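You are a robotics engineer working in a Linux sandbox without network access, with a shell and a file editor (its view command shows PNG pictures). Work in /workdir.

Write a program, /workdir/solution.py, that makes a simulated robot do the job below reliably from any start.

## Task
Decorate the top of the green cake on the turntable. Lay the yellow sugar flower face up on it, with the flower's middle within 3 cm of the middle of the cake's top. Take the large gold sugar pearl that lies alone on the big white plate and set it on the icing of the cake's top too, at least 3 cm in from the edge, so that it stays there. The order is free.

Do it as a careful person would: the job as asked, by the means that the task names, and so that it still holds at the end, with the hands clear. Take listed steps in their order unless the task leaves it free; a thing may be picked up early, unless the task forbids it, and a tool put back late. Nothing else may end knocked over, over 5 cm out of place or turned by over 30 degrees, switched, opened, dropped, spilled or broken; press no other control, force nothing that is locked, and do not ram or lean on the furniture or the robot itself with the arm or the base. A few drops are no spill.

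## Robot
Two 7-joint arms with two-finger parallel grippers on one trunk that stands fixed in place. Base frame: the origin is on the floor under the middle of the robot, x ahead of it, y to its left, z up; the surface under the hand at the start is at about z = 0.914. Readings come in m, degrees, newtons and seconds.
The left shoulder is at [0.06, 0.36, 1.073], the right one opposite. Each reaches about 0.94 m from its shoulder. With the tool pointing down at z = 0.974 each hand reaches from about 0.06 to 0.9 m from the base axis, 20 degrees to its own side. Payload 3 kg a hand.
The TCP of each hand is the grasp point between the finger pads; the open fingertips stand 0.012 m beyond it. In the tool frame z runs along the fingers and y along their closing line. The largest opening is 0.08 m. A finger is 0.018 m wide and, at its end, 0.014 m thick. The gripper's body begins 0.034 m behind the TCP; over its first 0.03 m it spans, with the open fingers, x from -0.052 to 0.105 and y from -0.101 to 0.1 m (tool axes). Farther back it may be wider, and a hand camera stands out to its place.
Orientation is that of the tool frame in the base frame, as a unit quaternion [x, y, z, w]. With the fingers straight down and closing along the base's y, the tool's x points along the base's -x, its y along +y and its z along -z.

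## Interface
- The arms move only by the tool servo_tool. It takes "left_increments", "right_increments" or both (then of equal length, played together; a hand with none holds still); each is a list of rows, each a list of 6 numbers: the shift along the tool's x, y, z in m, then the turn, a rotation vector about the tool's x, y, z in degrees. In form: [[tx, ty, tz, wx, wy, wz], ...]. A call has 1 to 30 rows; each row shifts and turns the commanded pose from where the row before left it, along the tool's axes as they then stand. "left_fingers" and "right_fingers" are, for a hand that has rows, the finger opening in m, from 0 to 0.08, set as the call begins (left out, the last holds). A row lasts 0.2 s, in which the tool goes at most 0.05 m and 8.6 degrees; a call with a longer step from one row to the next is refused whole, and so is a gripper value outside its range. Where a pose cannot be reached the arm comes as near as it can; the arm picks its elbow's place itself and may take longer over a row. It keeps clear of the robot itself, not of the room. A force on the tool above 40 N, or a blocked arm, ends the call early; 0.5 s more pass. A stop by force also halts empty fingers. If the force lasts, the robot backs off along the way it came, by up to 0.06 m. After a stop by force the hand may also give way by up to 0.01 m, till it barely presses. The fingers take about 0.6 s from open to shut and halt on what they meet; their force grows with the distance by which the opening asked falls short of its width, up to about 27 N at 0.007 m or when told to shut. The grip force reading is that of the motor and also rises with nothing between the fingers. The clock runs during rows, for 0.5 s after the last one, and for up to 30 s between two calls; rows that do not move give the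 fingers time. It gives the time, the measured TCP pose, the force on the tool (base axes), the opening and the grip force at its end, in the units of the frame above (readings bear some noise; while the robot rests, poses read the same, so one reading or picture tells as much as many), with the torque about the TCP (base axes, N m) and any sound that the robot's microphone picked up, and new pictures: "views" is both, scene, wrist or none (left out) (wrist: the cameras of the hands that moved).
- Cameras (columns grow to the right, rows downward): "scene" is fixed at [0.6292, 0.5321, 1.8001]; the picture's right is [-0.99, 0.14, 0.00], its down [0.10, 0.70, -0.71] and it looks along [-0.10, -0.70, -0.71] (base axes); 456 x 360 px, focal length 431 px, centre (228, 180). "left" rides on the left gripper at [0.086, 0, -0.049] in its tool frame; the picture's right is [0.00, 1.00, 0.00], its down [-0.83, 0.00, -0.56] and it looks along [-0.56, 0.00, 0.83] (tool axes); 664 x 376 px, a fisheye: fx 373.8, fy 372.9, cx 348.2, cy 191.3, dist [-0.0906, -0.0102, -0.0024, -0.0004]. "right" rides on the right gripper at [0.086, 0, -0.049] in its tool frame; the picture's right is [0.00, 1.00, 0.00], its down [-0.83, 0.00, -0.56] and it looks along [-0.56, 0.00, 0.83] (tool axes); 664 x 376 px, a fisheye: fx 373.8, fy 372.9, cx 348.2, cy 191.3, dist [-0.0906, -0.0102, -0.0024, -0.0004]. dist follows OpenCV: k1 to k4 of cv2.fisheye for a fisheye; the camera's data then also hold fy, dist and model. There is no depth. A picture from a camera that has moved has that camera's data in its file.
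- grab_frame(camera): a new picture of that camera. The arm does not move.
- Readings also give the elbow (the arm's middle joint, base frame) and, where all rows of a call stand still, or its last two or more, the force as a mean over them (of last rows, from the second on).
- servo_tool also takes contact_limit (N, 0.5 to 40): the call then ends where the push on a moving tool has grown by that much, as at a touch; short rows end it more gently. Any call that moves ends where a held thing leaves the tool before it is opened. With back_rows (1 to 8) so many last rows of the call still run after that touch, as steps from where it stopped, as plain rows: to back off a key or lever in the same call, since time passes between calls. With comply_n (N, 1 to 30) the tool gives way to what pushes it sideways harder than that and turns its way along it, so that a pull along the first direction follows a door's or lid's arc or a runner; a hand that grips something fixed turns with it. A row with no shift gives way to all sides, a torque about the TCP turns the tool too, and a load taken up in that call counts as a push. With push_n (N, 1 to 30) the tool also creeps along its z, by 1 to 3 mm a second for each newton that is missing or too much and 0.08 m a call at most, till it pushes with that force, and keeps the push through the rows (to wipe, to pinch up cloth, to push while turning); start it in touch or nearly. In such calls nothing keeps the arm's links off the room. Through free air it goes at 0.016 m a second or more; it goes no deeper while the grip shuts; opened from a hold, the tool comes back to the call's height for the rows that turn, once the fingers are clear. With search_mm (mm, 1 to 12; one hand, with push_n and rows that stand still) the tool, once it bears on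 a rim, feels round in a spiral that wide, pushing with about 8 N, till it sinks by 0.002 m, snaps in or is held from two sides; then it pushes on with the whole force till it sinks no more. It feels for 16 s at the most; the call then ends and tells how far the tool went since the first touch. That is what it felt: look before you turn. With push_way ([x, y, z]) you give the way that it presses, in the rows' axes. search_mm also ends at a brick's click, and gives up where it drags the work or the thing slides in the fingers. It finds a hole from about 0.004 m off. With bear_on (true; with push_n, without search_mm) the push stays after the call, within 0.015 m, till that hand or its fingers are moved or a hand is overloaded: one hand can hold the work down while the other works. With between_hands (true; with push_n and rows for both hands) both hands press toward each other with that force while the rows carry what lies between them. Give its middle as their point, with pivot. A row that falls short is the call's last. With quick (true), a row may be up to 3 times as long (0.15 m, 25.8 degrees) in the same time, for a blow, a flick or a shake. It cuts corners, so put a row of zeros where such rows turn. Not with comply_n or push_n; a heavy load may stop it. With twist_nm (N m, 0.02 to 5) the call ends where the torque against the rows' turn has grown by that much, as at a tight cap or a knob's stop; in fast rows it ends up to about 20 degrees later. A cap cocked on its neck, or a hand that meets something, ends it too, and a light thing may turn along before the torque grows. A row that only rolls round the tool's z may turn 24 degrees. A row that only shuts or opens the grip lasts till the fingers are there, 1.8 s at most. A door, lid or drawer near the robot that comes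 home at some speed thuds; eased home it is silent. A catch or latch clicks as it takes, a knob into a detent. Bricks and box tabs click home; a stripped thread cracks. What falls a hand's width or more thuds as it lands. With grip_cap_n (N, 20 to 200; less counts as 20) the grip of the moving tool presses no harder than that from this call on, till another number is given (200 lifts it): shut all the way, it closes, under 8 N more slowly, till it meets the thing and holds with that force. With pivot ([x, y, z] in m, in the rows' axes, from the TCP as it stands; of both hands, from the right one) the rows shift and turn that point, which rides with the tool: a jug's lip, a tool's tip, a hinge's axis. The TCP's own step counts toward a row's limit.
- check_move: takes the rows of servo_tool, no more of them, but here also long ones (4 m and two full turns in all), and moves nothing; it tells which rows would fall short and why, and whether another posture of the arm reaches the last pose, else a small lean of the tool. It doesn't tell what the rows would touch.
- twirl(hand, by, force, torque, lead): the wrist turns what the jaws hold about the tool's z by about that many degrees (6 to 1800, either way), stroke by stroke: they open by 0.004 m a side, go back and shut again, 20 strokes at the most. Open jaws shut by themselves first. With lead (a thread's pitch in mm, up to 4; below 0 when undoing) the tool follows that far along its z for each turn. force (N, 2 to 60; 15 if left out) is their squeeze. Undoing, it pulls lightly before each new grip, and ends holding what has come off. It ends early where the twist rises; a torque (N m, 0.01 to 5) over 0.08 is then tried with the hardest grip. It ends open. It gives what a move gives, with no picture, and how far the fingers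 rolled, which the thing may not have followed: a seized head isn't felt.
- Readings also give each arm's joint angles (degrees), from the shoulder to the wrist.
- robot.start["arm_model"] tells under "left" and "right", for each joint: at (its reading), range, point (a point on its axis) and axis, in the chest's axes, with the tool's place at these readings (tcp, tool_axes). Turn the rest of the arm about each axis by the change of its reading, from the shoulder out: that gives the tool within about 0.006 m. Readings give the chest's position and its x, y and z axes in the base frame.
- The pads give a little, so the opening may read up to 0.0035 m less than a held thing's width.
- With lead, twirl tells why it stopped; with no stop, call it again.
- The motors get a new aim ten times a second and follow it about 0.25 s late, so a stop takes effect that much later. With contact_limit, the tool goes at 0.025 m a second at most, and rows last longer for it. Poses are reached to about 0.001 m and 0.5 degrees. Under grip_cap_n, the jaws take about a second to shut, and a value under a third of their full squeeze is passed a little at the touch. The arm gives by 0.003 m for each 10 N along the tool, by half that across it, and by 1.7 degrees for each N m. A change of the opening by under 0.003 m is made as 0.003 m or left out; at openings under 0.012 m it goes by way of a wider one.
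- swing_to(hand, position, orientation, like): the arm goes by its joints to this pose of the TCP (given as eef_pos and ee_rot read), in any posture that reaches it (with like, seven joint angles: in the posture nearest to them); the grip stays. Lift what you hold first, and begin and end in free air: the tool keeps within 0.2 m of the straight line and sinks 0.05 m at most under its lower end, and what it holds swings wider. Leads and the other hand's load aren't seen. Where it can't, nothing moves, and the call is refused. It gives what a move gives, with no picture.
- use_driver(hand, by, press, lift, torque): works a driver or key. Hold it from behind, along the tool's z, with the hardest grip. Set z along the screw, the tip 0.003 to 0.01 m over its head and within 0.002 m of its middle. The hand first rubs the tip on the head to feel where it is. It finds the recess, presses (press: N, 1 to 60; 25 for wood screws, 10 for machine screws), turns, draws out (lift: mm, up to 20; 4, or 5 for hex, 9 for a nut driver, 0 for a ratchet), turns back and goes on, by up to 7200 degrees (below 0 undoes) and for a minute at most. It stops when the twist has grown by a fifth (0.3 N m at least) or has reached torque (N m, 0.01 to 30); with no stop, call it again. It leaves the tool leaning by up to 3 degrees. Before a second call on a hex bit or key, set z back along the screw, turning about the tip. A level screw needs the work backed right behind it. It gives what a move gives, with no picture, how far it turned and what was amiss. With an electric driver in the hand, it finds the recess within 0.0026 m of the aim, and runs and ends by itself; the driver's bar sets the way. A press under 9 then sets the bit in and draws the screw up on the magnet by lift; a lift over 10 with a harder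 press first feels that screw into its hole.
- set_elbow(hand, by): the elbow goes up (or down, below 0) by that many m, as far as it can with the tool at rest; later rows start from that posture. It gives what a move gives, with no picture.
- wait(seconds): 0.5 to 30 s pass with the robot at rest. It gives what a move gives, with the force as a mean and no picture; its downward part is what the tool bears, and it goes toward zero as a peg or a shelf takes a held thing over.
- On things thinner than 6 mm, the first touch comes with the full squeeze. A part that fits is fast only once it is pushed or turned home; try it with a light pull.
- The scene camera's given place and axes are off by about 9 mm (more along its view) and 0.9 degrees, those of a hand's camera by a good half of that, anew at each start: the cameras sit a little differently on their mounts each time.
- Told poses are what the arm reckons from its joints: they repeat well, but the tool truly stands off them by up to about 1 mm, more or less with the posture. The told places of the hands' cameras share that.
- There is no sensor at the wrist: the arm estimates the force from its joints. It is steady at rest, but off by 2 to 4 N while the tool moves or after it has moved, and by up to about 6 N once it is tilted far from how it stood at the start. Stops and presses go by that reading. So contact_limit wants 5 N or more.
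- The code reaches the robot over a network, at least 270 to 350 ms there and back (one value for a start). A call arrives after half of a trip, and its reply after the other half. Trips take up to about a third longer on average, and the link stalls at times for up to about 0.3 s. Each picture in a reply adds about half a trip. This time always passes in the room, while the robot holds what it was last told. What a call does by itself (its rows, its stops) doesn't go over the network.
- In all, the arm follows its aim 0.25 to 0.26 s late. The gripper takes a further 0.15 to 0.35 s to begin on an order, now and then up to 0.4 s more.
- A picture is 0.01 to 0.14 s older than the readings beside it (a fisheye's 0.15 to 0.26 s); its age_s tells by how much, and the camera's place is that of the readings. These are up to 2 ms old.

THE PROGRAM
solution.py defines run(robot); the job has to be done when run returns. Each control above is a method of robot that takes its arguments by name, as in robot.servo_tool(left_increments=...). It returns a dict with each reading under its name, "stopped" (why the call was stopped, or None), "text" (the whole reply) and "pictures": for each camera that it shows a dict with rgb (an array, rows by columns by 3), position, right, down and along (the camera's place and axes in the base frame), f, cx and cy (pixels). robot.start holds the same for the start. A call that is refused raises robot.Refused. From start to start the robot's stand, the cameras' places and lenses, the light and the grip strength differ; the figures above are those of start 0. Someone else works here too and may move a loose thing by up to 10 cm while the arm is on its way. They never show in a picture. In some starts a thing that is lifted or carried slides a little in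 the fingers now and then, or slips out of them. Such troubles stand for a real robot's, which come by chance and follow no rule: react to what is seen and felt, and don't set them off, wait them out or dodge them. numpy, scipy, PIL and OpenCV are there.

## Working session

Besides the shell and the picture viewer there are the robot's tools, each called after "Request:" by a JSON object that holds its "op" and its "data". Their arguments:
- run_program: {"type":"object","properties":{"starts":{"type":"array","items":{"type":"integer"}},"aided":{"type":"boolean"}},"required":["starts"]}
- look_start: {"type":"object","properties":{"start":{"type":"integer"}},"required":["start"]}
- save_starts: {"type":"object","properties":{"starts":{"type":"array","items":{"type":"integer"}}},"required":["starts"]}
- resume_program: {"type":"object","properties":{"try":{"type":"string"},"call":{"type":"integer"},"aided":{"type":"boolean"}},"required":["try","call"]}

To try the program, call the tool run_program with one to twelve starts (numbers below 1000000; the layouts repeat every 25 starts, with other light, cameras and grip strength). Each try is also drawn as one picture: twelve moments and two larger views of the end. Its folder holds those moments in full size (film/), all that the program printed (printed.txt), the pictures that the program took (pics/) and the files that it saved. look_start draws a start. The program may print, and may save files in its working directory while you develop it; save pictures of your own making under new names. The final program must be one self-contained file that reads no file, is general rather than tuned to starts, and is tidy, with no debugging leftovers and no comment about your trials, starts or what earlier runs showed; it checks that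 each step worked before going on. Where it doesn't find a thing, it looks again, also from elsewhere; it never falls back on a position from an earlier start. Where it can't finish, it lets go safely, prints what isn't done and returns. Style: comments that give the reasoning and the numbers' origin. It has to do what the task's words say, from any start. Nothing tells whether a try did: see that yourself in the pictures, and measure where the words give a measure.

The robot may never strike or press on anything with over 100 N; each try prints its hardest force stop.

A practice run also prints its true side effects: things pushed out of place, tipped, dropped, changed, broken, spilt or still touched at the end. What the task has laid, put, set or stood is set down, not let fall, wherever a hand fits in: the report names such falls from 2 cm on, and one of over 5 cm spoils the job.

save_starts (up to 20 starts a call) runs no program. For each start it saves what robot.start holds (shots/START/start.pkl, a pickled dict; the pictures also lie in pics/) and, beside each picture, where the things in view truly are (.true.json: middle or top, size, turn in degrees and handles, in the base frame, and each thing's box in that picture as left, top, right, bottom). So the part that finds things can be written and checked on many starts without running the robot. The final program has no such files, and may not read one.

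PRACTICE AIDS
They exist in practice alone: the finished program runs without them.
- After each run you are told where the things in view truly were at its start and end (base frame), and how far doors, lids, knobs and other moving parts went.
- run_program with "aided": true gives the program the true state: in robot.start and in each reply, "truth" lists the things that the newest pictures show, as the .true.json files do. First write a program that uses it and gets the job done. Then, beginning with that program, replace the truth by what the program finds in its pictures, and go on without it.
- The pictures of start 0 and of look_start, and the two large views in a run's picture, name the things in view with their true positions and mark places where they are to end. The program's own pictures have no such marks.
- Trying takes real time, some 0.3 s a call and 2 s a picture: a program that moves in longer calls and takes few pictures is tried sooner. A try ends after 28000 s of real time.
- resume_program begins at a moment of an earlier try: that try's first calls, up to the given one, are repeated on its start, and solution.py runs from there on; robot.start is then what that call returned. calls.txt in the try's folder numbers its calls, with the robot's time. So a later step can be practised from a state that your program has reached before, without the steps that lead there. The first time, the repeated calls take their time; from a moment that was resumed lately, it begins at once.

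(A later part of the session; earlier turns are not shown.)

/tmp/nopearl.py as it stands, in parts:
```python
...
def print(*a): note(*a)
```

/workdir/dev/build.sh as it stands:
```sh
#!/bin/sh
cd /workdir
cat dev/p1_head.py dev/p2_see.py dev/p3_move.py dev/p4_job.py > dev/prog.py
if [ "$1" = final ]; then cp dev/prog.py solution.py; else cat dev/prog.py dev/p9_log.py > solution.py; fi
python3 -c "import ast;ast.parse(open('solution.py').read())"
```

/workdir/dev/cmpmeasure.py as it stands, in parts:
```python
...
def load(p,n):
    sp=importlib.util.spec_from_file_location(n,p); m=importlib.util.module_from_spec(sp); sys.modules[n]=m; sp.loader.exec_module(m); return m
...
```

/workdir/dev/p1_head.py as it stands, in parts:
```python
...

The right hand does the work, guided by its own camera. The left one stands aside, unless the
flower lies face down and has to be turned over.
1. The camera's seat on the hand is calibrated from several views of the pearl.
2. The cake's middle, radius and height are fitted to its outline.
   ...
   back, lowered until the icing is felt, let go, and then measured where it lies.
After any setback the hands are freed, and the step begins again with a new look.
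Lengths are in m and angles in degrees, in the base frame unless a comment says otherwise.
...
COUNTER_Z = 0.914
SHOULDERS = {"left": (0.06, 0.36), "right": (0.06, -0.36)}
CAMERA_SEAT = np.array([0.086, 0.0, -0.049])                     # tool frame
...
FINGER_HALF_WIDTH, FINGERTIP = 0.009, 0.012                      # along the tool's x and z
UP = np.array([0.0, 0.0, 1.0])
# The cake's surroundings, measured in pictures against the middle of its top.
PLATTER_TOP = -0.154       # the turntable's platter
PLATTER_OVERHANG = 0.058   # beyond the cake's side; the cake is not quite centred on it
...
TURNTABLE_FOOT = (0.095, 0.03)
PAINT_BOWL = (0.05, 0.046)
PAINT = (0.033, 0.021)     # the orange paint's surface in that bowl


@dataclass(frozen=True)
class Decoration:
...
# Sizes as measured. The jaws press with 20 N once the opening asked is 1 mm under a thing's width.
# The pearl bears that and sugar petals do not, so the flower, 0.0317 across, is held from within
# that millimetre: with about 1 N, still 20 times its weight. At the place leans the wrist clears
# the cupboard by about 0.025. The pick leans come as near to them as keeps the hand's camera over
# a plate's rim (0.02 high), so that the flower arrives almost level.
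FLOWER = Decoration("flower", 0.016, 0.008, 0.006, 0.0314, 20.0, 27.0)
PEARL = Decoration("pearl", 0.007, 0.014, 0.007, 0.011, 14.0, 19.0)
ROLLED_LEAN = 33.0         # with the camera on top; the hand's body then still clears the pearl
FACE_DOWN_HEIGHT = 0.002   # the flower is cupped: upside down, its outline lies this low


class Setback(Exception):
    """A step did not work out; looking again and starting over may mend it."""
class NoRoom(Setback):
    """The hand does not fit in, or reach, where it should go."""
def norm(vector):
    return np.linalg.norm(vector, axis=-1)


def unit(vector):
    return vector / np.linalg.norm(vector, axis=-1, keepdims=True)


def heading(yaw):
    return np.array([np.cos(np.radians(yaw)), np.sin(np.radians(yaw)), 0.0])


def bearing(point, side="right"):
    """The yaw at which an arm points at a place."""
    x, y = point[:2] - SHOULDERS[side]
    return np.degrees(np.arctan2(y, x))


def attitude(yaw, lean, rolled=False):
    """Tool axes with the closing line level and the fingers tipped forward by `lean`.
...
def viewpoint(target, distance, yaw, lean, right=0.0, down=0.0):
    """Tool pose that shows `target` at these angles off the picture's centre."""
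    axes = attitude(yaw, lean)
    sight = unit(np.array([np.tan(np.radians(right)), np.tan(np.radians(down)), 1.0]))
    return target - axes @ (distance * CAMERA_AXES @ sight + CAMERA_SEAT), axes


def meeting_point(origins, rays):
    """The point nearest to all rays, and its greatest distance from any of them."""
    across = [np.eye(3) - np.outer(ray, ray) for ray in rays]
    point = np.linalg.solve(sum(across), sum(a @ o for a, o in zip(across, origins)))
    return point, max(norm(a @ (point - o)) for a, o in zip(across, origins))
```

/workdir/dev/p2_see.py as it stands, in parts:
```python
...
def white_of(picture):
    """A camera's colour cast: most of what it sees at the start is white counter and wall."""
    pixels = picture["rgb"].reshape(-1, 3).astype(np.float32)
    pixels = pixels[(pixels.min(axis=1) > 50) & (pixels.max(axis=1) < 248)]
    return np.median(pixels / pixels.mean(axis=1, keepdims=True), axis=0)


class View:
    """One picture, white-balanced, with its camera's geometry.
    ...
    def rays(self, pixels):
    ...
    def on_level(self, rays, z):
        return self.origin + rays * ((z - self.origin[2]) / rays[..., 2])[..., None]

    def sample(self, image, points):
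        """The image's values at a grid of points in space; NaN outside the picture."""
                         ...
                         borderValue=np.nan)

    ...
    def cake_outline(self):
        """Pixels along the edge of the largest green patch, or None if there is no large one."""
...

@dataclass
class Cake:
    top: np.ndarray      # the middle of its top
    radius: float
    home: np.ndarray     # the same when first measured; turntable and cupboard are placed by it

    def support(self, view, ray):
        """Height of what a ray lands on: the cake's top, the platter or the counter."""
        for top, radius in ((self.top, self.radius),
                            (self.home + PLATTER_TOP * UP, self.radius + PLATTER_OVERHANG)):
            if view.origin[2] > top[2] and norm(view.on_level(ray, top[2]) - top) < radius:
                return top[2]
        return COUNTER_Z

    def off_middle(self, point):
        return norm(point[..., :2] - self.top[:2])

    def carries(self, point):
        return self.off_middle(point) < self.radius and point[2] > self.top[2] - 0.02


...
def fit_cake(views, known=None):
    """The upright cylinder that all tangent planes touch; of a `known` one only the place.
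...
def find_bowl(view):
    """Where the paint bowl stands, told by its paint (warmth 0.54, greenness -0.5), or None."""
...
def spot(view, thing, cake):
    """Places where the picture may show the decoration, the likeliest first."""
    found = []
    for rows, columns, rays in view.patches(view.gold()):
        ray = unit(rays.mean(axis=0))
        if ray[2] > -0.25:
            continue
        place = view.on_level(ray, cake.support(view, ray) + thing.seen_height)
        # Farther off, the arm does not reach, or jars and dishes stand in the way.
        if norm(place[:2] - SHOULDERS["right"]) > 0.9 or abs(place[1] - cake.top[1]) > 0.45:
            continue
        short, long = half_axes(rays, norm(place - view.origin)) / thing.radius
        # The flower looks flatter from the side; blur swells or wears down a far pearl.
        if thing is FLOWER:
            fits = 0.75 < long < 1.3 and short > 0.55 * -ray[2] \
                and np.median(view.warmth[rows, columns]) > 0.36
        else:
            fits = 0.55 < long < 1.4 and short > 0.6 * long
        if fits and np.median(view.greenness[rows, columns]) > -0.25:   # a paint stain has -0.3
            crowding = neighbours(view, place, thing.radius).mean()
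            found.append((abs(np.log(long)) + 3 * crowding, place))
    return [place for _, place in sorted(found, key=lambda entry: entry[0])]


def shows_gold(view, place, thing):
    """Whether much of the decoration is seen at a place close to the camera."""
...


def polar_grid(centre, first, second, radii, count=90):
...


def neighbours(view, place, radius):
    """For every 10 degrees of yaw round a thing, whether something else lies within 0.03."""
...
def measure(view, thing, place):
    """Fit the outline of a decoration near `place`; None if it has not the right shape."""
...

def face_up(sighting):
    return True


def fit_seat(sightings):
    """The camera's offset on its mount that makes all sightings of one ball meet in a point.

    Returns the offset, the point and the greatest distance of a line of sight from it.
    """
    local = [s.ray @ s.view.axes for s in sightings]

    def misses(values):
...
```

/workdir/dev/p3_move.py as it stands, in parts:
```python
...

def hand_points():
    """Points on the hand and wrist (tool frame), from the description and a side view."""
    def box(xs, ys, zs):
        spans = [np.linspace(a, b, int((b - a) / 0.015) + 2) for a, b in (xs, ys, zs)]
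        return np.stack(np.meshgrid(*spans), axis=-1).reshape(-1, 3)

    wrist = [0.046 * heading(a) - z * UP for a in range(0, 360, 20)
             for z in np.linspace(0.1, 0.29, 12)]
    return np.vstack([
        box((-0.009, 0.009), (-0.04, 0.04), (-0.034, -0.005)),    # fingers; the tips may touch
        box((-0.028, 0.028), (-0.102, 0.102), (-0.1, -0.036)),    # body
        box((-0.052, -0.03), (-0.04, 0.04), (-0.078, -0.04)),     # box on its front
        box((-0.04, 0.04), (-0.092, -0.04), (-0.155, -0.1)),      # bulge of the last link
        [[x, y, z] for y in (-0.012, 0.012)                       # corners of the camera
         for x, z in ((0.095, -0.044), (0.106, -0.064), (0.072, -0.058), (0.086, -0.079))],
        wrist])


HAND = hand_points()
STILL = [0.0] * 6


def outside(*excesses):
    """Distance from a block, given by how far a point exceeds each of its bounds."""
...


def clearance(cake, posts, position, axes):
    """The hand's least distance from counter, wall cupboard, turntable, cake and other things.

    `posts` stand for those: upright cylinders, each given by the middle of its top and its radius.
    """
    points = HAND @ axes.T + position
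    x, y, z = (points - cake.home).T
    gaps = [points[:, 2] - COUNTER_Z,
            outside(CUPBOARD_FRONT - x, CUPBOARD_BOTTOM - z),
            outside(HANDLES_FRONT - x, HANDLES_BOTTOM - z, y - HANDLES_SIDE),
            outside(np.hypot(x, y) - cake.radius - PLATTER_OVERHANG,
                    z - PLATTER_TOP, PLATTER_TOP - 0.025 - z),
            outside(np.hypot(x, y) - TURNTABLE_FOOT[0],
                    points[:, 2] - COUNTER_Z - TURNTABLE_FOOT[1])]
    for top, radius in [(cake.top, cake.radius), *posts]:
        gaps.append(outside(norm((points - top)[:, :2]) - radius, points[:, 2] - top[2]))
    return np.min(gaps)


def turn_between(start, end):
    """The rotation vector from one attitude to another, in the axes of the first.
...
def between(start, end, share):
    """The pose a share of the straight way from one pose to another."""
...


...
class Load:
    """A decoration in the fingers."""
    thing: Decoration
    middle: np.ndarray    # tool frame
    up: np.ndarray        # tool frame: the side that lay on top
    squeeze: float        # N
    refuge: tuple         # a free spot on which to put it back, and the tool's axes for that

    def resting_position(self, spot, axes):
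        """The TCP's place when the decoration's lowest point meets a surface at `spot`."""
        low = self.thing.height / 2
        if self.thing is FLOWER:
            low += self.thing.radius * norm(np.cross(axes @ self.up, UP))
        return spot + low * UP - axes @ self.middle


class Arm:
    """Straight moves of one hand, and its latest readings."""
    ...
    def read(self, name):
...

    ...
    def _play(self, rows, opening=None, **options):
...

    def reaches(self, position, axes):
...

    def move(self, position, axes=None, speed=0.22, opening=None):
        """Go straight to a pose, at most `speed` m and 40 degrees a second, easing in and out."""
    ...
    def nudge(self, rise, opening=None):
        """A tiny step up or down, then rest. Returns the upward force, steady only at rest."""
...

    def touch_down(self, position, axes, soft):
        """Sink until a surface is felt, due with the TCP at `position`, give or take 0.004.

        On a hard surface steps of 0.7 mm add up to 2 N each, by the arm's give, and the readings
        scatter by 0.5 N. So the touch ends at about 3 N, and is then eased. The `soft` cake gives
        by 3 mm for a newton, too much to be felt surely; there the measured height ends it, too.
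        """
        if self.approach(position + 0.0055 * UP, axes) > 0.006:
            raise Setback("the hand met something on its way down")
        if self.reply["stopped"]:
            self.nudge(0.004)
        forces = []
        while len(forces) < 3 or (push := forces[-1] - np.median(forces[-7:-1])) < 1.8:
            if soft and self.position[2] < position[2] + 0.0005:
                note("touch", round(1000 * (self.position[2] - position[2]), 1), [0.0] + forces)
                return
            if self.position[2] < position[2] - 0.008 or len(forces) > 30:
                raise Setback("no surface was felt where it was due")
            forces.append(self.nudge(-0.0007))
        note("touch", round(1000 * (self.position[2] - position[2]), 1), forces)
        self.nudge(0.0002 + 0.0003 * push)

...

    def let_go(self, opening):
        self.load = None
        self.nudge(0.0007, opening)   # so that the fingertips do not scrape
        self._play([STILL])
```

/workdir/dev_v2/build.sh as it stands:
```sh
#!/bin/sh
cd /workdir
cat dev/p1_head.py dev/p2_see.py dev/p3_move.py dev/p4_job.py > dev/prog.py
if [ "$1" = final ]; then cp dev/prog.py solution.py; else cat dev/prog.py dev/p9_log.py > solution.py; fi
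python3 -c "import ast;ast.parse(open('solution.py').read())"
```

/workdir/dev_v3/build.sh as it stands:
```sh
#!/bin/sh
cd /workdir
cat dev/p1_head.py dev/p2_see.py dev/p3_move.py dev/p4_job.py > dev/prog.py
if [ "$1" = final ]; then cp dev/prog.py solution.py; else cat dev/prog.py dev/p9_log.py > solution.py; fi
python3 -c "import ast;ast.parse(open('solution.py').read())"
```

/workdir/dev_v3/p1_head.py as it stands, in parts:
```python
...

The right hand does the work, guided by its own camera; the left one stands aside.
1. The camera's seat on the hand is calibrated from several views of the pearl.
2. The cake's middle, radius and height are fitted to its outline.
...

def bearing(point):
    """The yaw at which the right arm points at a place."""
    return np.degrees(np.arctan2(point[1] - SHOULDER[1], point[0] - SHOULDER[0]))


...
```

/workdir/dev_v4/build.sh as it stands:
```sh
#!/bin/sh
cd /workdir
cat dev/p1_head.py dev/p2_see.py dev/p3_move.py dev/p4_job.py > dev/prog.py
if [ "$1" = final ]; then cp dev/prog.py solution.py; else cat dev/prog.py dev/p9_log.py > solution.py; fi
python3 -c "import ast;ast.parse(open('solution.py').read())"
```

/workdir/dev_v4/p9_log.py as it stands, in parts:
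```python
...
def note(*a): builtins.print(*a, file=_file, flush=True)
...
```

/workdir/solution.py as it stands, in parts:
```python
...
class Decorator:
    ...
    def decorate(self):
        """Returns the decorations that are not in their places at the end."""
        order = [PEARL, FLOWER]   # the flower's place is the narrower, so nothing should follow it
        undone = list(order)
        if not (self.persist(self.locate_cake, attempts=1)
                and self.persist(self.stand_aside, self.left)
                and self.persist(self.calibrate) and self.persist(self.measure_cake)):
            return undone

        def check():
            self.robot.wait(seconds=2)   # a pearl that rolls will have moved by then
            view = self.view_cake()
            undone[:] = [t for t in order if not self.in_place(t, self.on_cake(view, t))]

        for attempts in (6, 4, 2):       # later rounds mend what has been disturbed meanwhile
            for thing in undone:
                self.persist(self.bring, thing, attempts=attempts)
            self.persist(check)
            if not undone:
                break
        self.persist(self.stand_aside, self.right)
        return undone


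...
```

View /tmp/a.png

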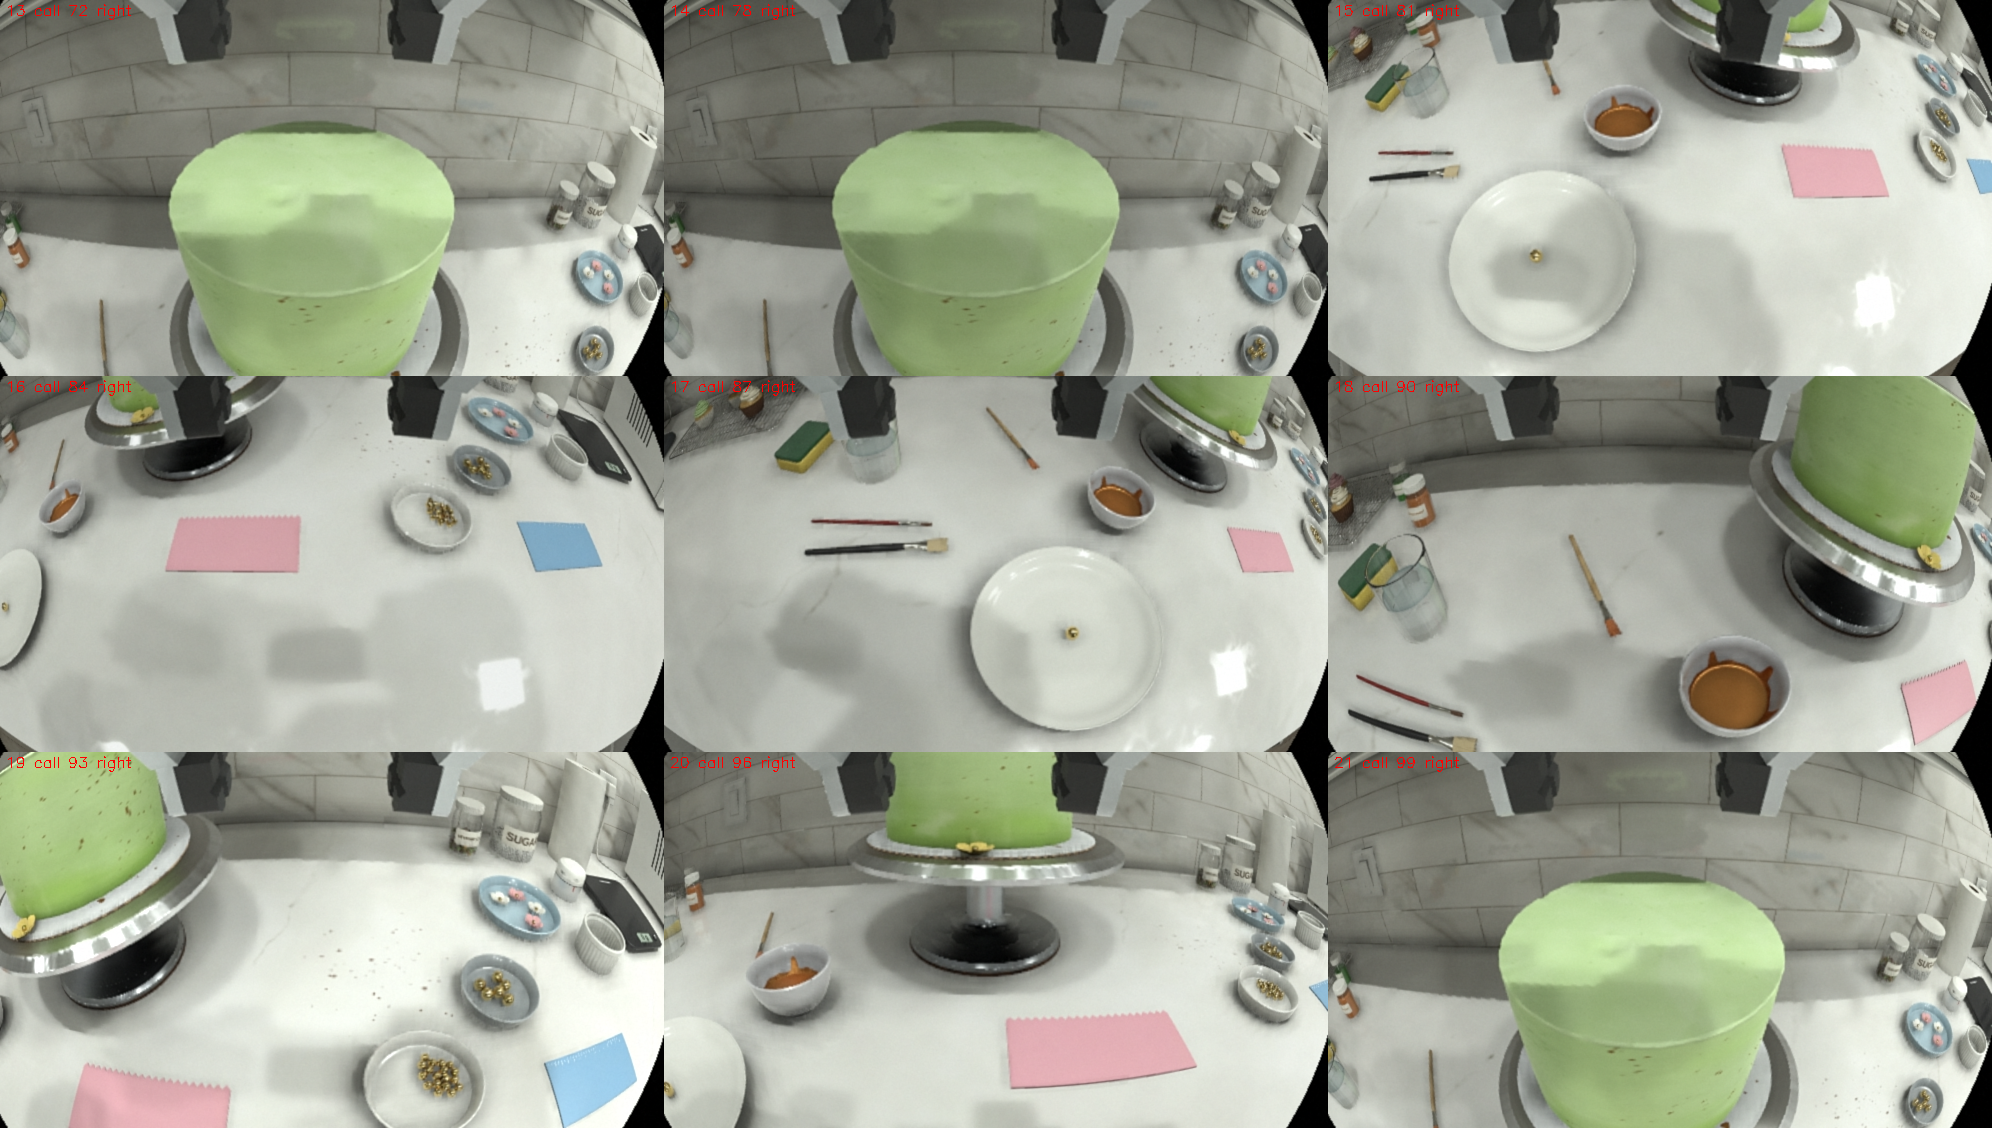

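```bash
cd /workdir && cp -r dev dev_v5 && python3 - <<'EOF'
import re
def sub(f, a, b):
    s=open(f).read(); assert s.count(a)==1,(f,a,s.count(a)); open(f,'w').write(s.replace(a,b))
H,S,M,J='dev/p1_head.py','dev/p2_see.py','dev/p3_move.py','dev/p4_job.py'
sub(H,'''The right hand does the work, guided by its own camera. The left one stands aside, unless the
flower lies face down and has to be turned over.
''','''The right hand does the work, guided by its own camera; the left one stands aside.
''')
sub(H,'After any setback the hands are freed,','After any setback the hand is freed,')
sub(H,'PLATTER_TOP = -0.154       # the turntable\'s platter','PLATTER_TOP = -0.151       # the turntable\'s platter, with the thin cake board on it')
sub(H,'''PAINT = (0.033, 0.021)     # the orange paint's surface in that bowl
''','''PAINT = (0.033, 0.021)     # the orange paint's surface in that bowl
PLATE = (0.1, 0.02)
PLATE_WELL = 0.075         # the radius of the plate's flat inside
''')
sub(H,'''# The pearl bears that and sugar petals do not, so the flower, 0.0317 across, is held from within
# that millimetre: with about 1 N, still 20 times its weight. At the place leans the wrist clears
# the cupboard by about 0.025. The pick leans come as near to them as keeps the hand's camera over
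# a plate's rim (0.02 high), so that the flower arrives almost level.''','''# The pearl bears that and sugar petals do not, so the flower, 0.032 across at its widest, is held
# from within that millimetre: with about 1 N, still 20 times its weight. At the place leans the
# wrist clears the cupboard by about 0.025. The pick leans come as near to them as keeps the hand's
# camera 0.02 over the counter, so that the flower arrives almost level.''')
sub(H,'''FACE_DOWN_HEIGHT = 0.002   # the flower is cupped: upside down, its outline lies this low
''','')
sub(S,'''def face_up(sighting):
    return True
''','''def face_up(sighting):
    """Whether the flower shows its heart, a shiny bead 0.006 wide; its back is plain yellow.

    Over the bead the warmth varies by 0.15 or more, or, where it mirrors the dark cupboard, the
    logarithm of the light by 0.5. Over the back they vary by about 0.07 and 0.3.
    """
    view = sighting.view
    _, heart = polar_grid(sighting.place, heading(0), heading(90), np.linspace(0, 0.003, 7), 24)
    return np.ptp(view.sample(view.warmth, heart)) > 0.12 \\
        or np.ptp(np.log(view.sample(view.light, heart) + 12)) > 0.45
''')
# moving
sub(M,'''def hand_points():
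    """Points on the hand and wrist (tool frame), from the description and a side view."""
    def box(xs, ys, zs):
        spans = [np.linspace(a, b, int((b - a) / 0.015) + 2) for a, b in (xs, ys, zs)]
        return np.stack(np.meshgrid(*spans), axis=-1).reshape(-1, 3)

    wrist = [0.046 * heading(a) - z * UP for a in range(0, 360, 20)
             for z in np.linspace(0.1, 0.29, 12)]
    return np.vstack([
        box((-0.009, 0.009), (-0.04, 0.04), (-0.034, -0.005)),    # fingers; the tips may touch
        box((-0.028, 0.028), (-0.102, 0.102), (-0.1, -0.036)),    # body
        box((-0.052, -0.03), (-0.04, 0.04), (-0.078, -0.04)),     # box on its front
        box((-0.04, 0.04), (-0.092, -0.04), (-0.155, -0.1)),      # bulge of the last link
        [[x, y, z] for y in (-0.012, 0.012)                       # corners of the camera
         for x, z in ((0.095, -0.044), (0.106, -0.064), (0.072, -0.058), (0.086, -0.079))],
        wrist])


HAND = hand_points()
STILL = [0.0] * 6
''','''def box(xs, ys, zs):
    """Points that fill a block, less than 0.015 apart."""
    spans = [np.linspace(a, b, int((b - a) / 0.015) + 2) for a, b in (xs, ys, zs)]
    return np.stack(np.meshgrid(*spans), axis=-1).reshape(-1, 3)


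# Points on the hand and wrist in the tool frame, from the description and a side view.
FINGERTIPS = box((-0.009, 0.009), (-0.04, 0.04), (0.004, FINGERTIP))
HAND = np.vstack([
    box((-0.009, 0.009), (-0.04, 0.04), (-0.034, -0.005)),    # the rest of the fingers
    box((-0.028, 0.028), (-0.102, 0.102), (-0.1, -0.036)),    # body
    box((-0.052, -0.03), (-0.04, 0.04), (-0.078, -0.04)),     # box on its front
    box((-0.04, 0.04), (-0.092, -0.04), (-0.155, -0.1)),      # bulge of the last link
    [[x, y, z] for y in (-0.012, 0.012)                       # corners of the camera
     for x, z in ((0.095, -0.044), (0.106, -0.064), (0.072, -0.058), (0.086, -0.079))],
    [0.046 * heading(yaw) - z * UP                            # wrist
     for yaw in range(0, 360, 20) for z in np.linspace(0.1, 0.29, 12)]])
STILL = [0.0] * 6
''')
sub(M,'''def clearance(cake, posts, position, axes):
    """The hand's least distance from counter, wall cupboard, turntable, cake and other things.

    `posts` stand for those: upright cylinders, each given by the middle of its top and its radius.
    """
''','''@dataclass
class Post:
    """An upright cylinder or ring that stands for a thing in the hand's way."""
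    top: np.ndarray
    radius: float
    hollow: float = -np.inf

    def distance(self, points):
        off_axis = norm((points - self.top)[:, :2])
        return outside(off_axis - self.radius, self.hollow - off_axis, points[:, 2] - self.top[2])


def clearance(cake, posts, position, axes):
    """The hand's least distance from counter, wall cupboard, turntable, cake and posts.

    The fingertips count against the posts alone, since they are to touch what a thing lies on.
    """
''')
sub(M,'''                    points[:, 2] - COUNTER_Z - TURNTABLE_FOOT[1])]
    for top, radius in [(cake.top, cake.radius), *posts]:
        gaps.append(outside(norm((points - top)[:, :2]) - radius, points[:, 2] - top[2]))
    return np.min(gaps)
''','''                    points[:, 2] - COUNTER_Z - TURNTABLE_FOOT[1]),
            Post(cake.top, cake.radius).distance(points)]
    points = np.vstack([points, FINGERTIPS @ axes.T + position])
    return np.concatenate(gaps + [post.distance(points) for post in posts]).min()
''')
sub(M,'''        scatter by 0.5 N. So the touch ends at about 3 N, and is then eased. The `soft` cake gives
        by 3 mm for a newton, too much to be felt surely; there the measured height ends it, too.
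''','''        scatter by 0.5 N. So the touch ends at about 3 N. The hand then rises until it just comes
        free, as fingertips that bear on the counter jam when they move. The `soft` cake gives by
        3 mm for a newton, too much to be felt surely; there the measured height ends it, too.
''')
sub(M,'''while len(forces) < 3 or (push := forces[-1] - np.median(forces[-7:-1])) < 1.8:''','''while len(forces) < 3 or forces[-1] - np.median(forces[-7:-1]) < 1.8:''')
s=open(M).read(); i=s.index('        self.nudge(0.0002 + 0.0003 * push)'); j=s.index('    def let_go')
s=s[:i]+'''        free = self.position[2] + 0.0003
        for _ in range(6):
            self.nudge(0.0007)
            if self.position[2] > free:
                break

    def squeeze(self):
        """The grip force: 0.1 N when empty. Readings scatter by 0.3 N, hence the mean of four."""
        forces = []
        for _ in range(4):
            self._play([STILL])
            forces.append(self.read("grasp_force"))
        return np.mean(forces)

    def pinch(self, thing):
        """Close just far enough to hold the thing. Returns the squeeze; 0 if nothing is met.

        The jaws miss an opening by up to 0.6 mm. If they meet nothing, the thing is narrower than
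        they read, so 0.5 mm under that reading is safe to ask for next. They make no change under
        3 mm, so they come to it from a wider opening.
        """
        opening = thing.grip
        for _ in range(6):
            self._play([STILL], opening)
            squeeze = self.squeeze()
            note("pinch", thing.name, opening, [squeeze] * 4, self.read("width"))
            if squeeze > 0.45:
                return squeeze
            opening = min(opening, self.read("width") - 0.0005)
            self._play([STILL], opening + 0.008)
        return 0.0

'''+s[j:]
open(M,'w').write(s)
EOF
cat > dev/p4_job.py <<'EOF'
# ---------------------------------------------------------------- the job

def grasp_position(spot, axes):
    """The fingertips' lowest edge on the surface, the pads beside a thing that lies at `spot`.

    That is the deepest hold there is on such low things. It is centred a few mm in from that edge.
    """
    low_side = -np.sign(axes[2, 0])
    edge = axes @ [low_side * FINGER_HALF_WIDTH, 0.0, FINGERTIP]
    hold = edge - axes @ [low_side * 0.006, 0.0, 0.004]
    return spot - [hold[0], hold[1], edge[2]]


class Decorator:
    def __init__(self, robot):
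        self.robot = robot
        self.arm = Arm(robot, "right")
        self.whites = {name: white_of(p) for name, p in robot.start["pictures"].items()}
        self.seat_errors = {name: np.zeros(6) for name in self.whites}
        self.cake = None
        self.posts = {}           # what the hand has to clear, by name
        self.last_seen = {}       # decoration -> where it was last seen, or lost
        self.failed_grasps = []   # poses

    # Getting about

    def room(self, position, axes):
        return clearance(self.cake, self.posts.values(), position, axes)

    def go(self, position, axes, opening=None):
        """Travel to a pose: straight if that is clear, else by way of the room before the cake."""
        def drawn_back(pose):
            x, y, z = pose[0]
            return np.array([min(x, self.cake.top[0] - 0.27), y, max(z, COUNTER_Z + 0.09)]), pose[1]

        start, end = (self.arm.position, self.arm.axes), (position, axes)
        wanted = min(0.025, self.room(*start) - 0.003, self.room(*end) - 0.003)
        for stops in ([], [drawn_back(start)], [drawn_back(end)],
                      [drawn_back(start), drawn_back(end)]):
            route = [start, *stops, end]
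            if all(self.room(*between(a, b, share)) > wanted
                   for a, b in zip(route, route[1:]) for share in np.linspace(0, 1, 25)):
                for pose in route[1:]:
                    self.arm.move(*pose, speed=0.15 if self.arm.load else 0.22, opening=opening)
                return
        raise NoRoom("there is no clear way past the cake")

    def back_off(self, distance):
        """Draw the hand back along its fingers, as far as that keeps it off everything."""
        position, axes = self.arm.position, self.arm.axes
        wanted = min(0.015, self.room(position, axes) - 0.002)
        for back in distance * np.array([1.0, 0.6, 0.3]):
            if self.room(position - back * axes[:, 2], axes) > wanted:
                self.arm.move(position - back * axes[:, 2], speed=max(distance, 0.04))
                return

    def look(self, camera="right"):
        picture = self.robot.grab_frame(camera=camera)["pictures"][camera]
        return View(picture, self.whites[camera], self.seat_errors[camera])

    def look_at(self, target, distance, yaw, lean, right=0.0, down=0.0):
        """A picture from this viewpoint, or from the nearest to it that has room for the hand."""
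        for farther in (0.0, 0.04, 0.08, 0.15):
            for turn, tip in ((0, 0), (0, 12), (-25, 0), (-25, 12), (-45, 12), (25, 12), (-25, 25)):
                pose = viewpoint(target, distance + farther, yaw + turn, lean + tip, right, down)
                if self.room(*pose) > 0.025 and self.arm.reaches(*pose):
                    self.go(*pose)
                    return self.look()
        raise NoRoom("there is no room for a look")

    def view_cake(self):
        """The whole top, from as steeply as the cupboard lets the hand."""
        return self.look_at(self.cake.top, 0.27, 0, 22)

    # Finding things

    def locate_cake(self):
        """A first idea of the cake, good to 0.03, from where the cameras see most green."""
        views = [View(p, self.whites[name]) for name, p in self.robot.start["pictures"].items()]
        for yaw in (0, 35, -35, None):
            seen = [(view.origin, unit(view.rays(outline).mean(axis=0))) for view in views
                    if (outline := view.cake_outline()) is not None]
            if len(seen) > 1:
                middle, miss = meeting_point(*zip(*seen))
                if miss < 0.06:
                    top = middle + 0.09 * UP   # what shows is mostly its side
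                    self.cake = Cake(top, 0.1, top)
                    return
            if yaw is not None:
                self.arm.move(self.arm.position, attitude(yaw, 30))
                views = [self.look(name) for name in self.whites]
        raise Setback("the cake is not to be seen")

    def measure_cake(self):
        """One view from the level of its top gives the height, one from above the distance."""
        views = [self.look_at(self.cake.top, 0.29, 0, 48, 0, 5), self.view_cake()]
        cake = fit_cake(views)
        if cake is None:
            views.append(self.look_at(self.cake.top, 0.36, 20, 35))
            cake = fit_cake(views)
        if cake is None or not 0.06 < cake.radius < 0.15:
            raise Setback("the cake's outline is not clear")
        self.cake = cake
        note("cake", self.cake)

    def wide_views(self, thing):
        """Ever more views in which to search: where it last was, the counter, the cake's top."""
        last = self.last_seen.get(thing)
        x, y, _ = self.cake.top
        if last is not None and self.cake.carries(last):
            yield self.view_cake()
        # A view from 0.4 takes in about 0.7 by 0.35 of the counter.
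        middles = [(x - 0.27, y + 0.15, 0), (x - 0.27, y - 0.2, 0), (x - 0.27, y + 0.35, 0),
                   (x - 0.02, y + 0.25, 15), (x - 0.02, y - 0.25, 15), (x - 0.08, y, 30)]
        if last is not None and last[0] < x - 0.15:
            middles.insert(0, (*last[:2], 0))
        for *middle, lean in middles:
            try:
                view = self.look_at(np.array([*middle, COUNTER_Z]), 0.4, 0, lean, 0, -5)
            except NoRoom:
                continue
            if (bowl := find_bowl(view)) is not None:
                self.posts["bowl"] = Post(np.r_[bowl[:2], COUNTER_Z + PAINT_BOWL[1]], PAINT_BOWL[0])
            yield view
        yield self.view_cake()
        yield self.look("left")
        yield self.look("scene")

    def sight(self, view, thing, expected, within):
        """The decoration's outline, if the picture shows it that near to the expected place."""
        for place in spot(view, thing, self.cake):
            if norm((place - expected)[:2]) < within + 0.015:
                if abs(place[2] - expected[2]) < 0.02:
                    place = view.on_level(unit(place - view.origin), expected[2])
                sighting = measure(view, thing, place)
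                if sighting:
                    self.last_seen[thing] = sighting.place
                    return sighting
        return None

    def inspect(self, thing, place):
        """A close sighting at or near a place, or None; it may have been moved by 0.1 since."""
        for _ in range(3):
            on_cake = self.cake.carries(place)
            try:
                view = self.view_cake() if on_cake else self.look_at(place, 0.2, bearing(place), 0)
            except NoRoom:
                return None
            sighting = self.sight(view, thing, place, 0.12)
            if sighting is None or on_cake or norm(sighting.place - place) < 0.04:
                return sighting
            place = sighting.place
        return None

    def find(self, thing):
        """A close sighting of the decoration; a pearl hemmed in on the counter is in a dishful."""
        tried = []
        for view in self.wide_views(thing):
            for place in spot(view, thing, self.cake)[:2]:
                in_dish = thing is PEARL and place[2] < COUNTER_Z + 0.05 \
                    and neighbours(view, place, thing.radius).mean() > 0.8
                if in_dish or any(norm(place - other) < 0.015 for other in tried):
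                    continue
                tried.append(place)
                sighting = self.inspect(thing, place)
                if sighting:
                    return sighting
        raise Setback(f"the {thing.name} is not to be seen")

    def calibrate(self):
        """Find how the camera sits on the hand; a ball's middle is the same from all sides."""
        sightings = [self.find(PEARL)]
        place = sightings[0].place
        # White on white, the plate is hard to outline; it is taken to be round the pearl.
        self.posts.setdefault(
            "plate", Post(np.r_[place[:2], COUNTER_Z + PLATE[1]], PLATE[0], PLATE_WELL))
        for distance, turn, lean, right, down in ((0.15, 45, 18, -25, 0), (0.14, 0, -10, 0, -15),
                                                  (0.15, -55, 18, 25, 0), (0.22, -20, 28, 0, -15)):
            view = self.look_at(place, distance, bearing(place) + turn, lean, right, down)
            sightings.append(self.sight(view, PEARL, place, 0.03))
            if sightings[-1] is None:
                raise Setback("the pearl is no longer where it was")
        seat_error, self.last_seen[PEARL], miss = fit_seat(sightings)
        note("seat", seat_error[:3] * 1000, np.degrees(seat_error[3:]), self.last_seen[PEARL], miss)
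        if miss > 0.001:
            raise Setback("the views of the pearl do not agree")
        self.seat_errors["right"] = seat_error

    # Picking and placing

    def grasp_options(self, thing, sighting):
        """Attitudes for a pick, with costs: the less usual or the more in the way, the higher."""
        on_cake = self.cake.carries(sighting.place)
        usual_yaw = 0.0 if on_cake else bearing(sighting.place) - 10
        usual_lean = thing.place_lean if on_cake else thing.pick_lean
        turns = 18.0 * np.arange(-5, 6)
        if thing is FLOWER:   # along a petal it is widest, so an error of yaw only eases the pinch
            turns = (sighting.petal_yaw - 90 - usual_yaw + 18) % 36 - 18 + 36 * np.arange(-3, 4)
        blocked = neighbours(sighting.view, sighting.place, thing.radius)
        for turn in turns:
            yaw = usual_yaw + turn
            under_fingers = (round(yaw / 10) + np.array([8, 9, 10, 26, 27, 28])) % 36
            cost = abs(turn) / 30 + blocked[under_fingers].sum()
            for tip in (0, -6, -12, 6, 15, 25):
                yield cost + abs(tip) / 5, attitude(yaw, usual_lean + tip)
            # Far in under the cupboard the hand has to lean more than the camera under it allows.
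            if on_cake and abs(yaw) < 40:
                for lean in (ROLLED_LEAN, 38, 43):
                    yield cost + lean / 20, attitude(yaw, lean, rolled=True)

    def best_grasp(self, thing, sighting):
        """The cheapest pose for a pick that has room for the hand on its way in."""
        spot = sighting.place - thing.seen_height * UP
        roomy = []
        for cost, axes in self.grasp_options(thing, sighting):
            position = grasp_position(spot, axes)
            room = min(self.room(position - back * axes[:, 2], axes) for back in (0, 0.02, 0.04))
            failures = sum(norm(position - other) < 0.02 and norm(turn_between(axes, tried)) < 0.2
                           for other, tried in self.failed_grasps)
            if room > 0.004:
                roomy.append((cost + max(0.015 - room, 0) / 0.0015 + 3 * failures, position, axes))
        for _, position, axes in sorted(roomy, key=lambda option: option[0])[:8]:
            if self.arm.reaches(position, axes):
                return position, axes
        raise NoRoom(f"the hand cannot get at the {thing.name}")

    def pick(self, thing, far):
        """Take up the decoration that a close view showed."""
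        arm, on_cake = self.arm, self.cake.carries(far.place)
        position, axes = self.best_grasp(thing, far)
        self.go(position - 0.04 * axes[:, 2], axes, 2 * thing.radius + 0.02)   # 0.01 to spare

        # A second line of sight gives its height, and shows whether it has been moved.
        view, near, place = self.look(), far, far.place
        if unit(place - view.origin)[2] < -0.3:   # else it is seen edge on
            near = self.sight(view, thing, far.place, 0.012)
            if near is None:
                raise Setback(f"the {thing.name} is no longer where it was")
            place, miss = meeting_point([far.view.origin, view.origin], [far.ray, near.ray])
            note(thing.name, "far", far.place, round(far.radius, 4), "near", near.place, round(near.radius, 4), "tri", place, round(miss, 4), Rotation.from_matrix(axes).as_euler("ZYZ", degrees=True).round())
            if on_cake:   # its height is known there, and both lines may run much the same way
                place = near.place
            elif miss > 0.002 or not -0.008 < place[2] - far.place[2] < 0.025:
                raise Setback(f"the views of the {thing.name} do not agree")
        if thing is FLOWER and not (face_up(far) or face_up(near)):
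            raise Setback("the flower lies face down, where the fingers would crush it")

        spot = place - thing.seen_height * UP
        position = grasp_position(spot, axes)
        self.failed_grasps.append((position, axes))
        arm.touch_down(position, axes, soft=on_cake)
        spot[2] += arm.position[2] - position[2]
        middle = spot + thing.height / 2 * UP
        squeeze = shows_gold(self.look(), middle, thing) and arm.pinch(thing)
        if not squeeze:
            raise Setback(f"the fingers missed the {thing.name}")
        self.failed_grasps.pop()
        arm.load = Load(thing, arm.axes.T @ (middle - arm.position), arm.axes.T @ UP, squeeze,
                        (spot, axes))
        self.back_off(0.06)

    def holds(self, view):
        """Whether the load is seen between the fingers, or else clearly felt there."""
        arm = self.arm
        return shows_gold(view, arm.position + arm.axes @ arm.load.middle, arm.load.thing) \
            or arm.squeeze() > 0.7

    def lay_down(self, spot, axes):
        """Lower the load from just over a spot until it bears, let go and draw the hand away."""
        thing, on_cake = self.arm.load.thing, self.cake.carries(spot)
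        self.arm.touch_down(self.arm.load.resting_position(spot, axes), axes, soft=on_cake)
        self.arm.let_go(2 * thing.radius + 0.012)
        self.last_seen[thing] = spot + thing.seen_height * UP
        self.back_off(0.025 if on_cake else 0.06)

    def goal(self, thing):
        """The spot on the icing for a decoration, out of the other one's way.

        Each is put toward the front, by about half of what the task allows for the flower and
        0.046 in from the edge for the pearl, as the wrist gains room under the cupboard by that.
        The pearl goes to one side, where the fingers with the flower do not pass over it.
        """
        if thing is FLOWER:
            other, shifts = PEARL, [0.013 * heading(yaw) for yaw in (160, 200)]
        else:
            other, shifts = FLOWER, [(self.cake.radius - 0.046) * heading(y) for y in (225, 135)]
        taken = self.last_seen.get(other, np.zeros(3))
        return max((self.cake.top + shift for shift in shifts),
                   key=lambda spot: min(norm(spot - taken), 0.06))

    def carry_to_cake(self):
        """Rise on the spot, so that a fall ends near where it lay; then cross to the cake."""
        arm, thing = self.arm, self.arm.load.thing
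        rolled = arm.axes[2, 0] > 0
        axes = attitude(0, ROLLED_LEAN if rolled else thing.place_lean, rolled)
        height = max(arm.position[2], self.cake.top[2] + 0.02)
        self.go(np.array([*arm.position[:2], height]), arm.axes)
        for _ in range(3):
            self.go(self.cake.top + [-0.2, 0, 0.04], axes)
            view = self.look()
            if not self.holds(view):
                raise Setback(f"the {thing.name} is not between the fingers")
            # With the fingers in the picture this fit is good to 0.007 only: it tells of a move.
            cake = fit_cake([view], self.cake)
            note("recheck", cake)
            if cake is None or self.cake.off_middle(cake.top) < 0.015:
                break
            self.cake = cake
        spot = self.goal(thing)
        position = arm.load.resting_position(spot, axes) + 0.018 * UP
        note("room", self.room(position, axes), self.room(position - 0.018 * UP, axes))
        if self.room(position, axes) < 0.005:
            raise NoRoom("the hand does not fit in over the cake")
        arm.move(position, axes, speed=0.08)
        self.lay_down(spot, axes)

    def in_place(self, thing, sighting):
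        """Whether a sighting meets the task, with 0.006 to spare for the camera's error."""
        if sighting is None or not self.cake.carries(sighting.place):
            return False
        off = self.cake.off_middle(sighting.place)
        note("in_place", thing.name, sighting.place, round(off, 4), round(sighting.radius, 4))
        if thing is FLOWER:
            return off < 0.03 - 0.006 and face_up(sighting)
        return off < self.cake.radius - 0.03 - 0.006

    def on_cake(self, view, thing):
        return self.sight(view, thing, self.cake.top + thing.seen_height * UP, self.cake.radius)

    def bring(self, thing):
        self.posts.pop(thing.name, None)
        for other, place in self.last_seen.items():
            if other is not thing and self.cake.carries(place):
                self.posts[other.name] = Post(place + other.height / 2 * UP, other.radius)
        sighting = self.find(thing)
        if self.in_place(thing, sighting):
            return
        self.pick(thing, sighting)
        self.carry_to_cake()
        if not self.in_place(thing, self.on_cake(self.view_cake(), thing)):
            raise Setback(f"the {thing.name} does not lie as it should")

    # Keeping at it

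    def free_hand(self):
        """Empty the hand without dropping anything: a load goes back to where it was taken."""
        arm = self.arm
        if arm.load and not self.holds(self.look()):
            self.last_seen[arm.load.thing], arm.load = arm.position, None
            self.robot.wait(seconds=3)   # for it to come to rest
        if arm.load:
            spot, axes = arm.load.origin
            self.back_off(0.04)          # it may be pressing on something
            self.go(arm.load.resting_position(spot, axes) + 0.018 * UP, axes)
            self.lay_down(spot, axes)
        else:
            arm.let_go(max(arm.read("width"), 0.04))
            self.back_off(0.05)

    def persist(self, step, *arguments, attempts=4):
        """Repeat a step until it works. Returns whether it did."""
        for attempt in range(attempts + 1):
            try:
                if attempt and self.cake:
                    self.free_hand()
                if attempt < attempts:
                    step(*arguments)
                    return True
            except (Setback, self.robot.Refused) as setback:
                print(f"Setback: {setback}.")
        return False

    def decorate(self):
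        """Returns the decorations that are not in their places at the end."""
        order = [PEARL, FLOWER]   # the flower's place is the narrower, so nothing should follow it
        undone = list(order)
        if not (self.persist(Arm(self.robot, "left").move, *aside("left"))
                and self.persist(self.locate_cake, attempts=1)
                and self.persist(self.calibrate) and self.persist(self.measure_cake)):
            return undone

        def check():
            self.robot.wait(seconds=2)   # a pearl that rolls will have moved by then
            view = self.view_cake()
            undone[:] = [t for t in order if not self.in_place(t, self.on_cake(view, t))]

        for attempts in (6, 4, 2):       # later rounds mend what has been disturbed meanwhile
            for thing in undone:
                self.persist(self.bring, thing, attempts=attempts)
            self.persist(check)
            if not undone:
                break
        self.persist(self.go, *aside("right"))
        return undone


def run(robot):
    undone = Decorator(robot).decorate()
    for thing in undone:
        print(f"Not done: the {thing.name} is not in its place on the cake.")
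    if not undone:
        print("Done: the flower and the pearl lie on the cake.")
EOF
python3 - <<'EOF'
def sub(f, a, b):
    s=open(f).read(); assert s.count(a)==1,(f,a,s.count(a)); open(f,'w').write(s.replace(a,b))
H,S,M,J='dev/p1_head.py','dev/p2_see.py','dev/p3_move.py','dev/p4_job.py'
sub(M,"    refuge: tuple         # a free spot on which to put it back, and the tool's axes for that","    origin: tuple         # the spot from which it was taken, and the tool's axes there")
sub(H,'SHOULDERS = {"left": (0.06, 0.36), "right": (0.06, -0.36)}','RIGHT_SHOULDER = (0.06, -0.36)')
sub(H,'''def bearing(point, side="right"):
    """The yaw at which an arm points at a place."""
    x, y = point[:2] - SHOULDERS[side]''','''def bearing(point):
    """The yaw at which the right arm points at a place."""
    x, y = point[:2] - RIGHT_SHOULDER''')
sub(S,'SHOULDERS["right"]','RIGHT_SHOULDER')
sub(H,'''def meeting_point(''','''def aside(side):
    """A pose high up before a hand's own shoulder, where the other arm does not pass."""
    outward = 1 if side == "left" else -1
    return np.array([0.33, 0.47 * outward, 1.36]), attitude(-20 * outward, 0)


def meeting_point(''')
EOF
sh dev/build.sh; python3 - <<'EOF'
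import sys,pickle,numpy as np
sys.path.insert(0,'/workdir/dev'); import prog as P
for n in range(25):
    s=pickle.load(open(f'/workdir/shots/{n}/start.pkl','rb')); print(n,s['left_eef_pos'],s['right_eef_pos'],end=' | ') if n<6 else None
top=np.array([0.835,-0.146,1.1956]); cake=P.Cake(top,0.101,top)
print()
for lean in (19,21,23,25):
    ax=P.attitude(0,lean); sp=top+0.055*P.heading(225); print('pearl',lean,[round(P.clearance(cake,[],P.grasp_position(sp,ax)+h*P.UP,ax),4) for h in (0,0.018,0.025)])
post=P.Post(sp+0.014*P.UP,0.007)
for lean in (27,):
    ax=P.attitude(0,lean); f=top+0.013*P.heading(160); print('flower',lean,[[round(P.clearance(cake,ps,P.grasp_position(f,ax)+h*P.UP,ax),4) for h in (0,0.018,0.025)] for ps in ([],[post])])
EOF
```

```text
0 [0.3242, 0.0887, 1.4563] [0.4263, -0.2318, 1.4127] | 1 [0.3124, 0.1232, 1.4784] [0.3709, -0.1749, 1.431] | 2 [0.3172, 0.1119, 1.4427] [0.431, -0.2225, 1.4177] | 3 [0.4574, 0.1609, 1.3883] [0.4093, -0.2606, 1.3997] | 4 [0.3254, 0.0833, 1.4327] [0.3072, -0.1359, 1.4835] | 5 [0.3949, 0.1123, 1.401] [0.4202, -0.2417, 1.4325] | 
pearl 19 [np.float64(0.0161), np.float64(0.0131), np.float64(0.0061)]
pearl 21 [np.float64(0.0159), np.float64(0.0135), np.float64(0.0065)]
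pearl 23 [np.float64(0.0156), np.float64(0.0144), np.float64(0.0077)]
pearl 25 [np.float64(0.0154), np.float64(0.0173), np.float64(0.0119)]
flower 27 [[np.float64(0.0151), np.float64(0.0219), np.float64(0.0184)], [np.float64(0.0089), np.float64(0.0169), np.float64(0.0184)]]
```

```bash
cd /workdir && python3 - <<'EOF'
import sys,pickle,numpy as np
sys.path.insert(0,'/workdir/dev'); import prog as P
top=np.array([0.835,-0.146,1.1956]); cake=P.Cake(top,0.101,top)
for yaw,r in ((135,0.055),(225,0.055),(205,0.051),(140,0.057)):
  for lean in (19,22,25):
    ax=P.attitude(0,lean); sp=top+r*P.heading(yaw); print('pearl',yaw,lean,[float(round(P.clearance(cake,[],P.grasp_position(sp,ax)+h*P.UP,ax),4)) for h in (0,0.008,0.018,0.025)])
EOF
```

```text
pearl 135 19 [0.0161, 0.0241, 0.0262, 0.0236]
pearl 135 22 [0.0158, 0.0238, 0.0333, 0.0313]
pearl 135 25 [0.0154, 0.0234, 0.0334, 0.0381]
pearl 225 19 [0.0161, 0.0231, 0.0131, 0.0061]
pearl 225 22 [0.0158, 0.0238, 0.0138, 0.0068]
pearl 225 25 [0.0154, 0.0234, 0.0173, 0.0119]
pearl 205 19 [0.0161, 0.0241, 0.0211, 0.0176]
pearl 205 22 [0.0158, 0.0238, 0.0227, 0.0193]
pearl 205 25 [0.0154, 0.0234, 0.0275, 0.0244]
pearl 140 19 [0.0161, 0.0241, 0.0304, 0.0283]
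pearl 140 22 [0.0158, 0.0238, 0.0338, 0.0361]
pearl 140 25 [0.0154, 0.0234, 0.0334, 0.0404]
```

```bash
cd /workdir && python3 - <<'EOF'
def sub(f, a, b):
    s=open(f).read(); assert s.count(a)==1,(f,a,s.count(a)); open(f,'w').write(s.replace(a,b))
J='dev/p4_job.py'
sub(J,'for yaw in (160, 200)]','for yaw in (200, 160)]')
sub(J,'for y in (225, 135)]','for y in (135, 225)]')
sub(J,'''        if not (self.persist(Arm(self.robot, "left").move, *aside("left"))
                and self.persist(self.locate_cake, attempts=1)
''','''        if not (self.persist(self.locate_cake, attempts=1)
                and self.persist(Arm(self.robot, "left").move, *aside("left"))
''')
EOF
sh dev/build.sh && cat > /tmp/exp6.py <<'EOF'

import dataclasses
def _dec(self):
    self.locate_cake(); Arm(self.robot,'left').move(*aside('left')); self.calibrate(); self.measure_cake()
    arm=self.arm; res=[]; rng=np.random.default_rng()
    far=self.find(FLOWER)
    pl=arm._play; rec=[]
    sq=arm.squeeze
    def squeeze():
        v=sq(); rec.append('%.1f:%.1f'%(arm.read('width')*1000,v)); return v
    arm.squeeze=squeeze
    for k in range(12):
        far=self.inspect(FLOWER,far.place)
        off=(0,0,0,8,0,14,0,18,0,8,0,0)[k]
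        yaw=(far.petal_yaw-90-10+18-off)%36-18+10
        axes=attitude(yaw,20); pos=grasp_position(far.place-0.006*UP,axes)
        self.go(pos-0.04*axes[:,2],axes,0.052)
        v=self.look(); near=self.sight(v,FLOWER,far.place,0.012)
        if near is None: continue
        place,miss=meeting_point([far.view.origin,v.origin],[far.ray,near.ray])
        arm.touch_down(grasp_position(place-0.006*UP,axes),axes,False); rec.clear()
        arm.pinch(dataclasses.replace(FLOWER,grip=0.0326 if k in (2,4,6,8) else 0.0314))
        res.append(f'{off}['+' '.join(rec)+']')
        arm.let_go(0.044); self.back_off(0.06)
    print(*res)
    raise SystemExit
Decorator.decorate=_dec
_r3=run
def run(robot):
    try: _r3(robot)
    except SystemExit: pass
EOF
cat /tmp/exp6.py >> solution.py
```

```text
(no output)
```

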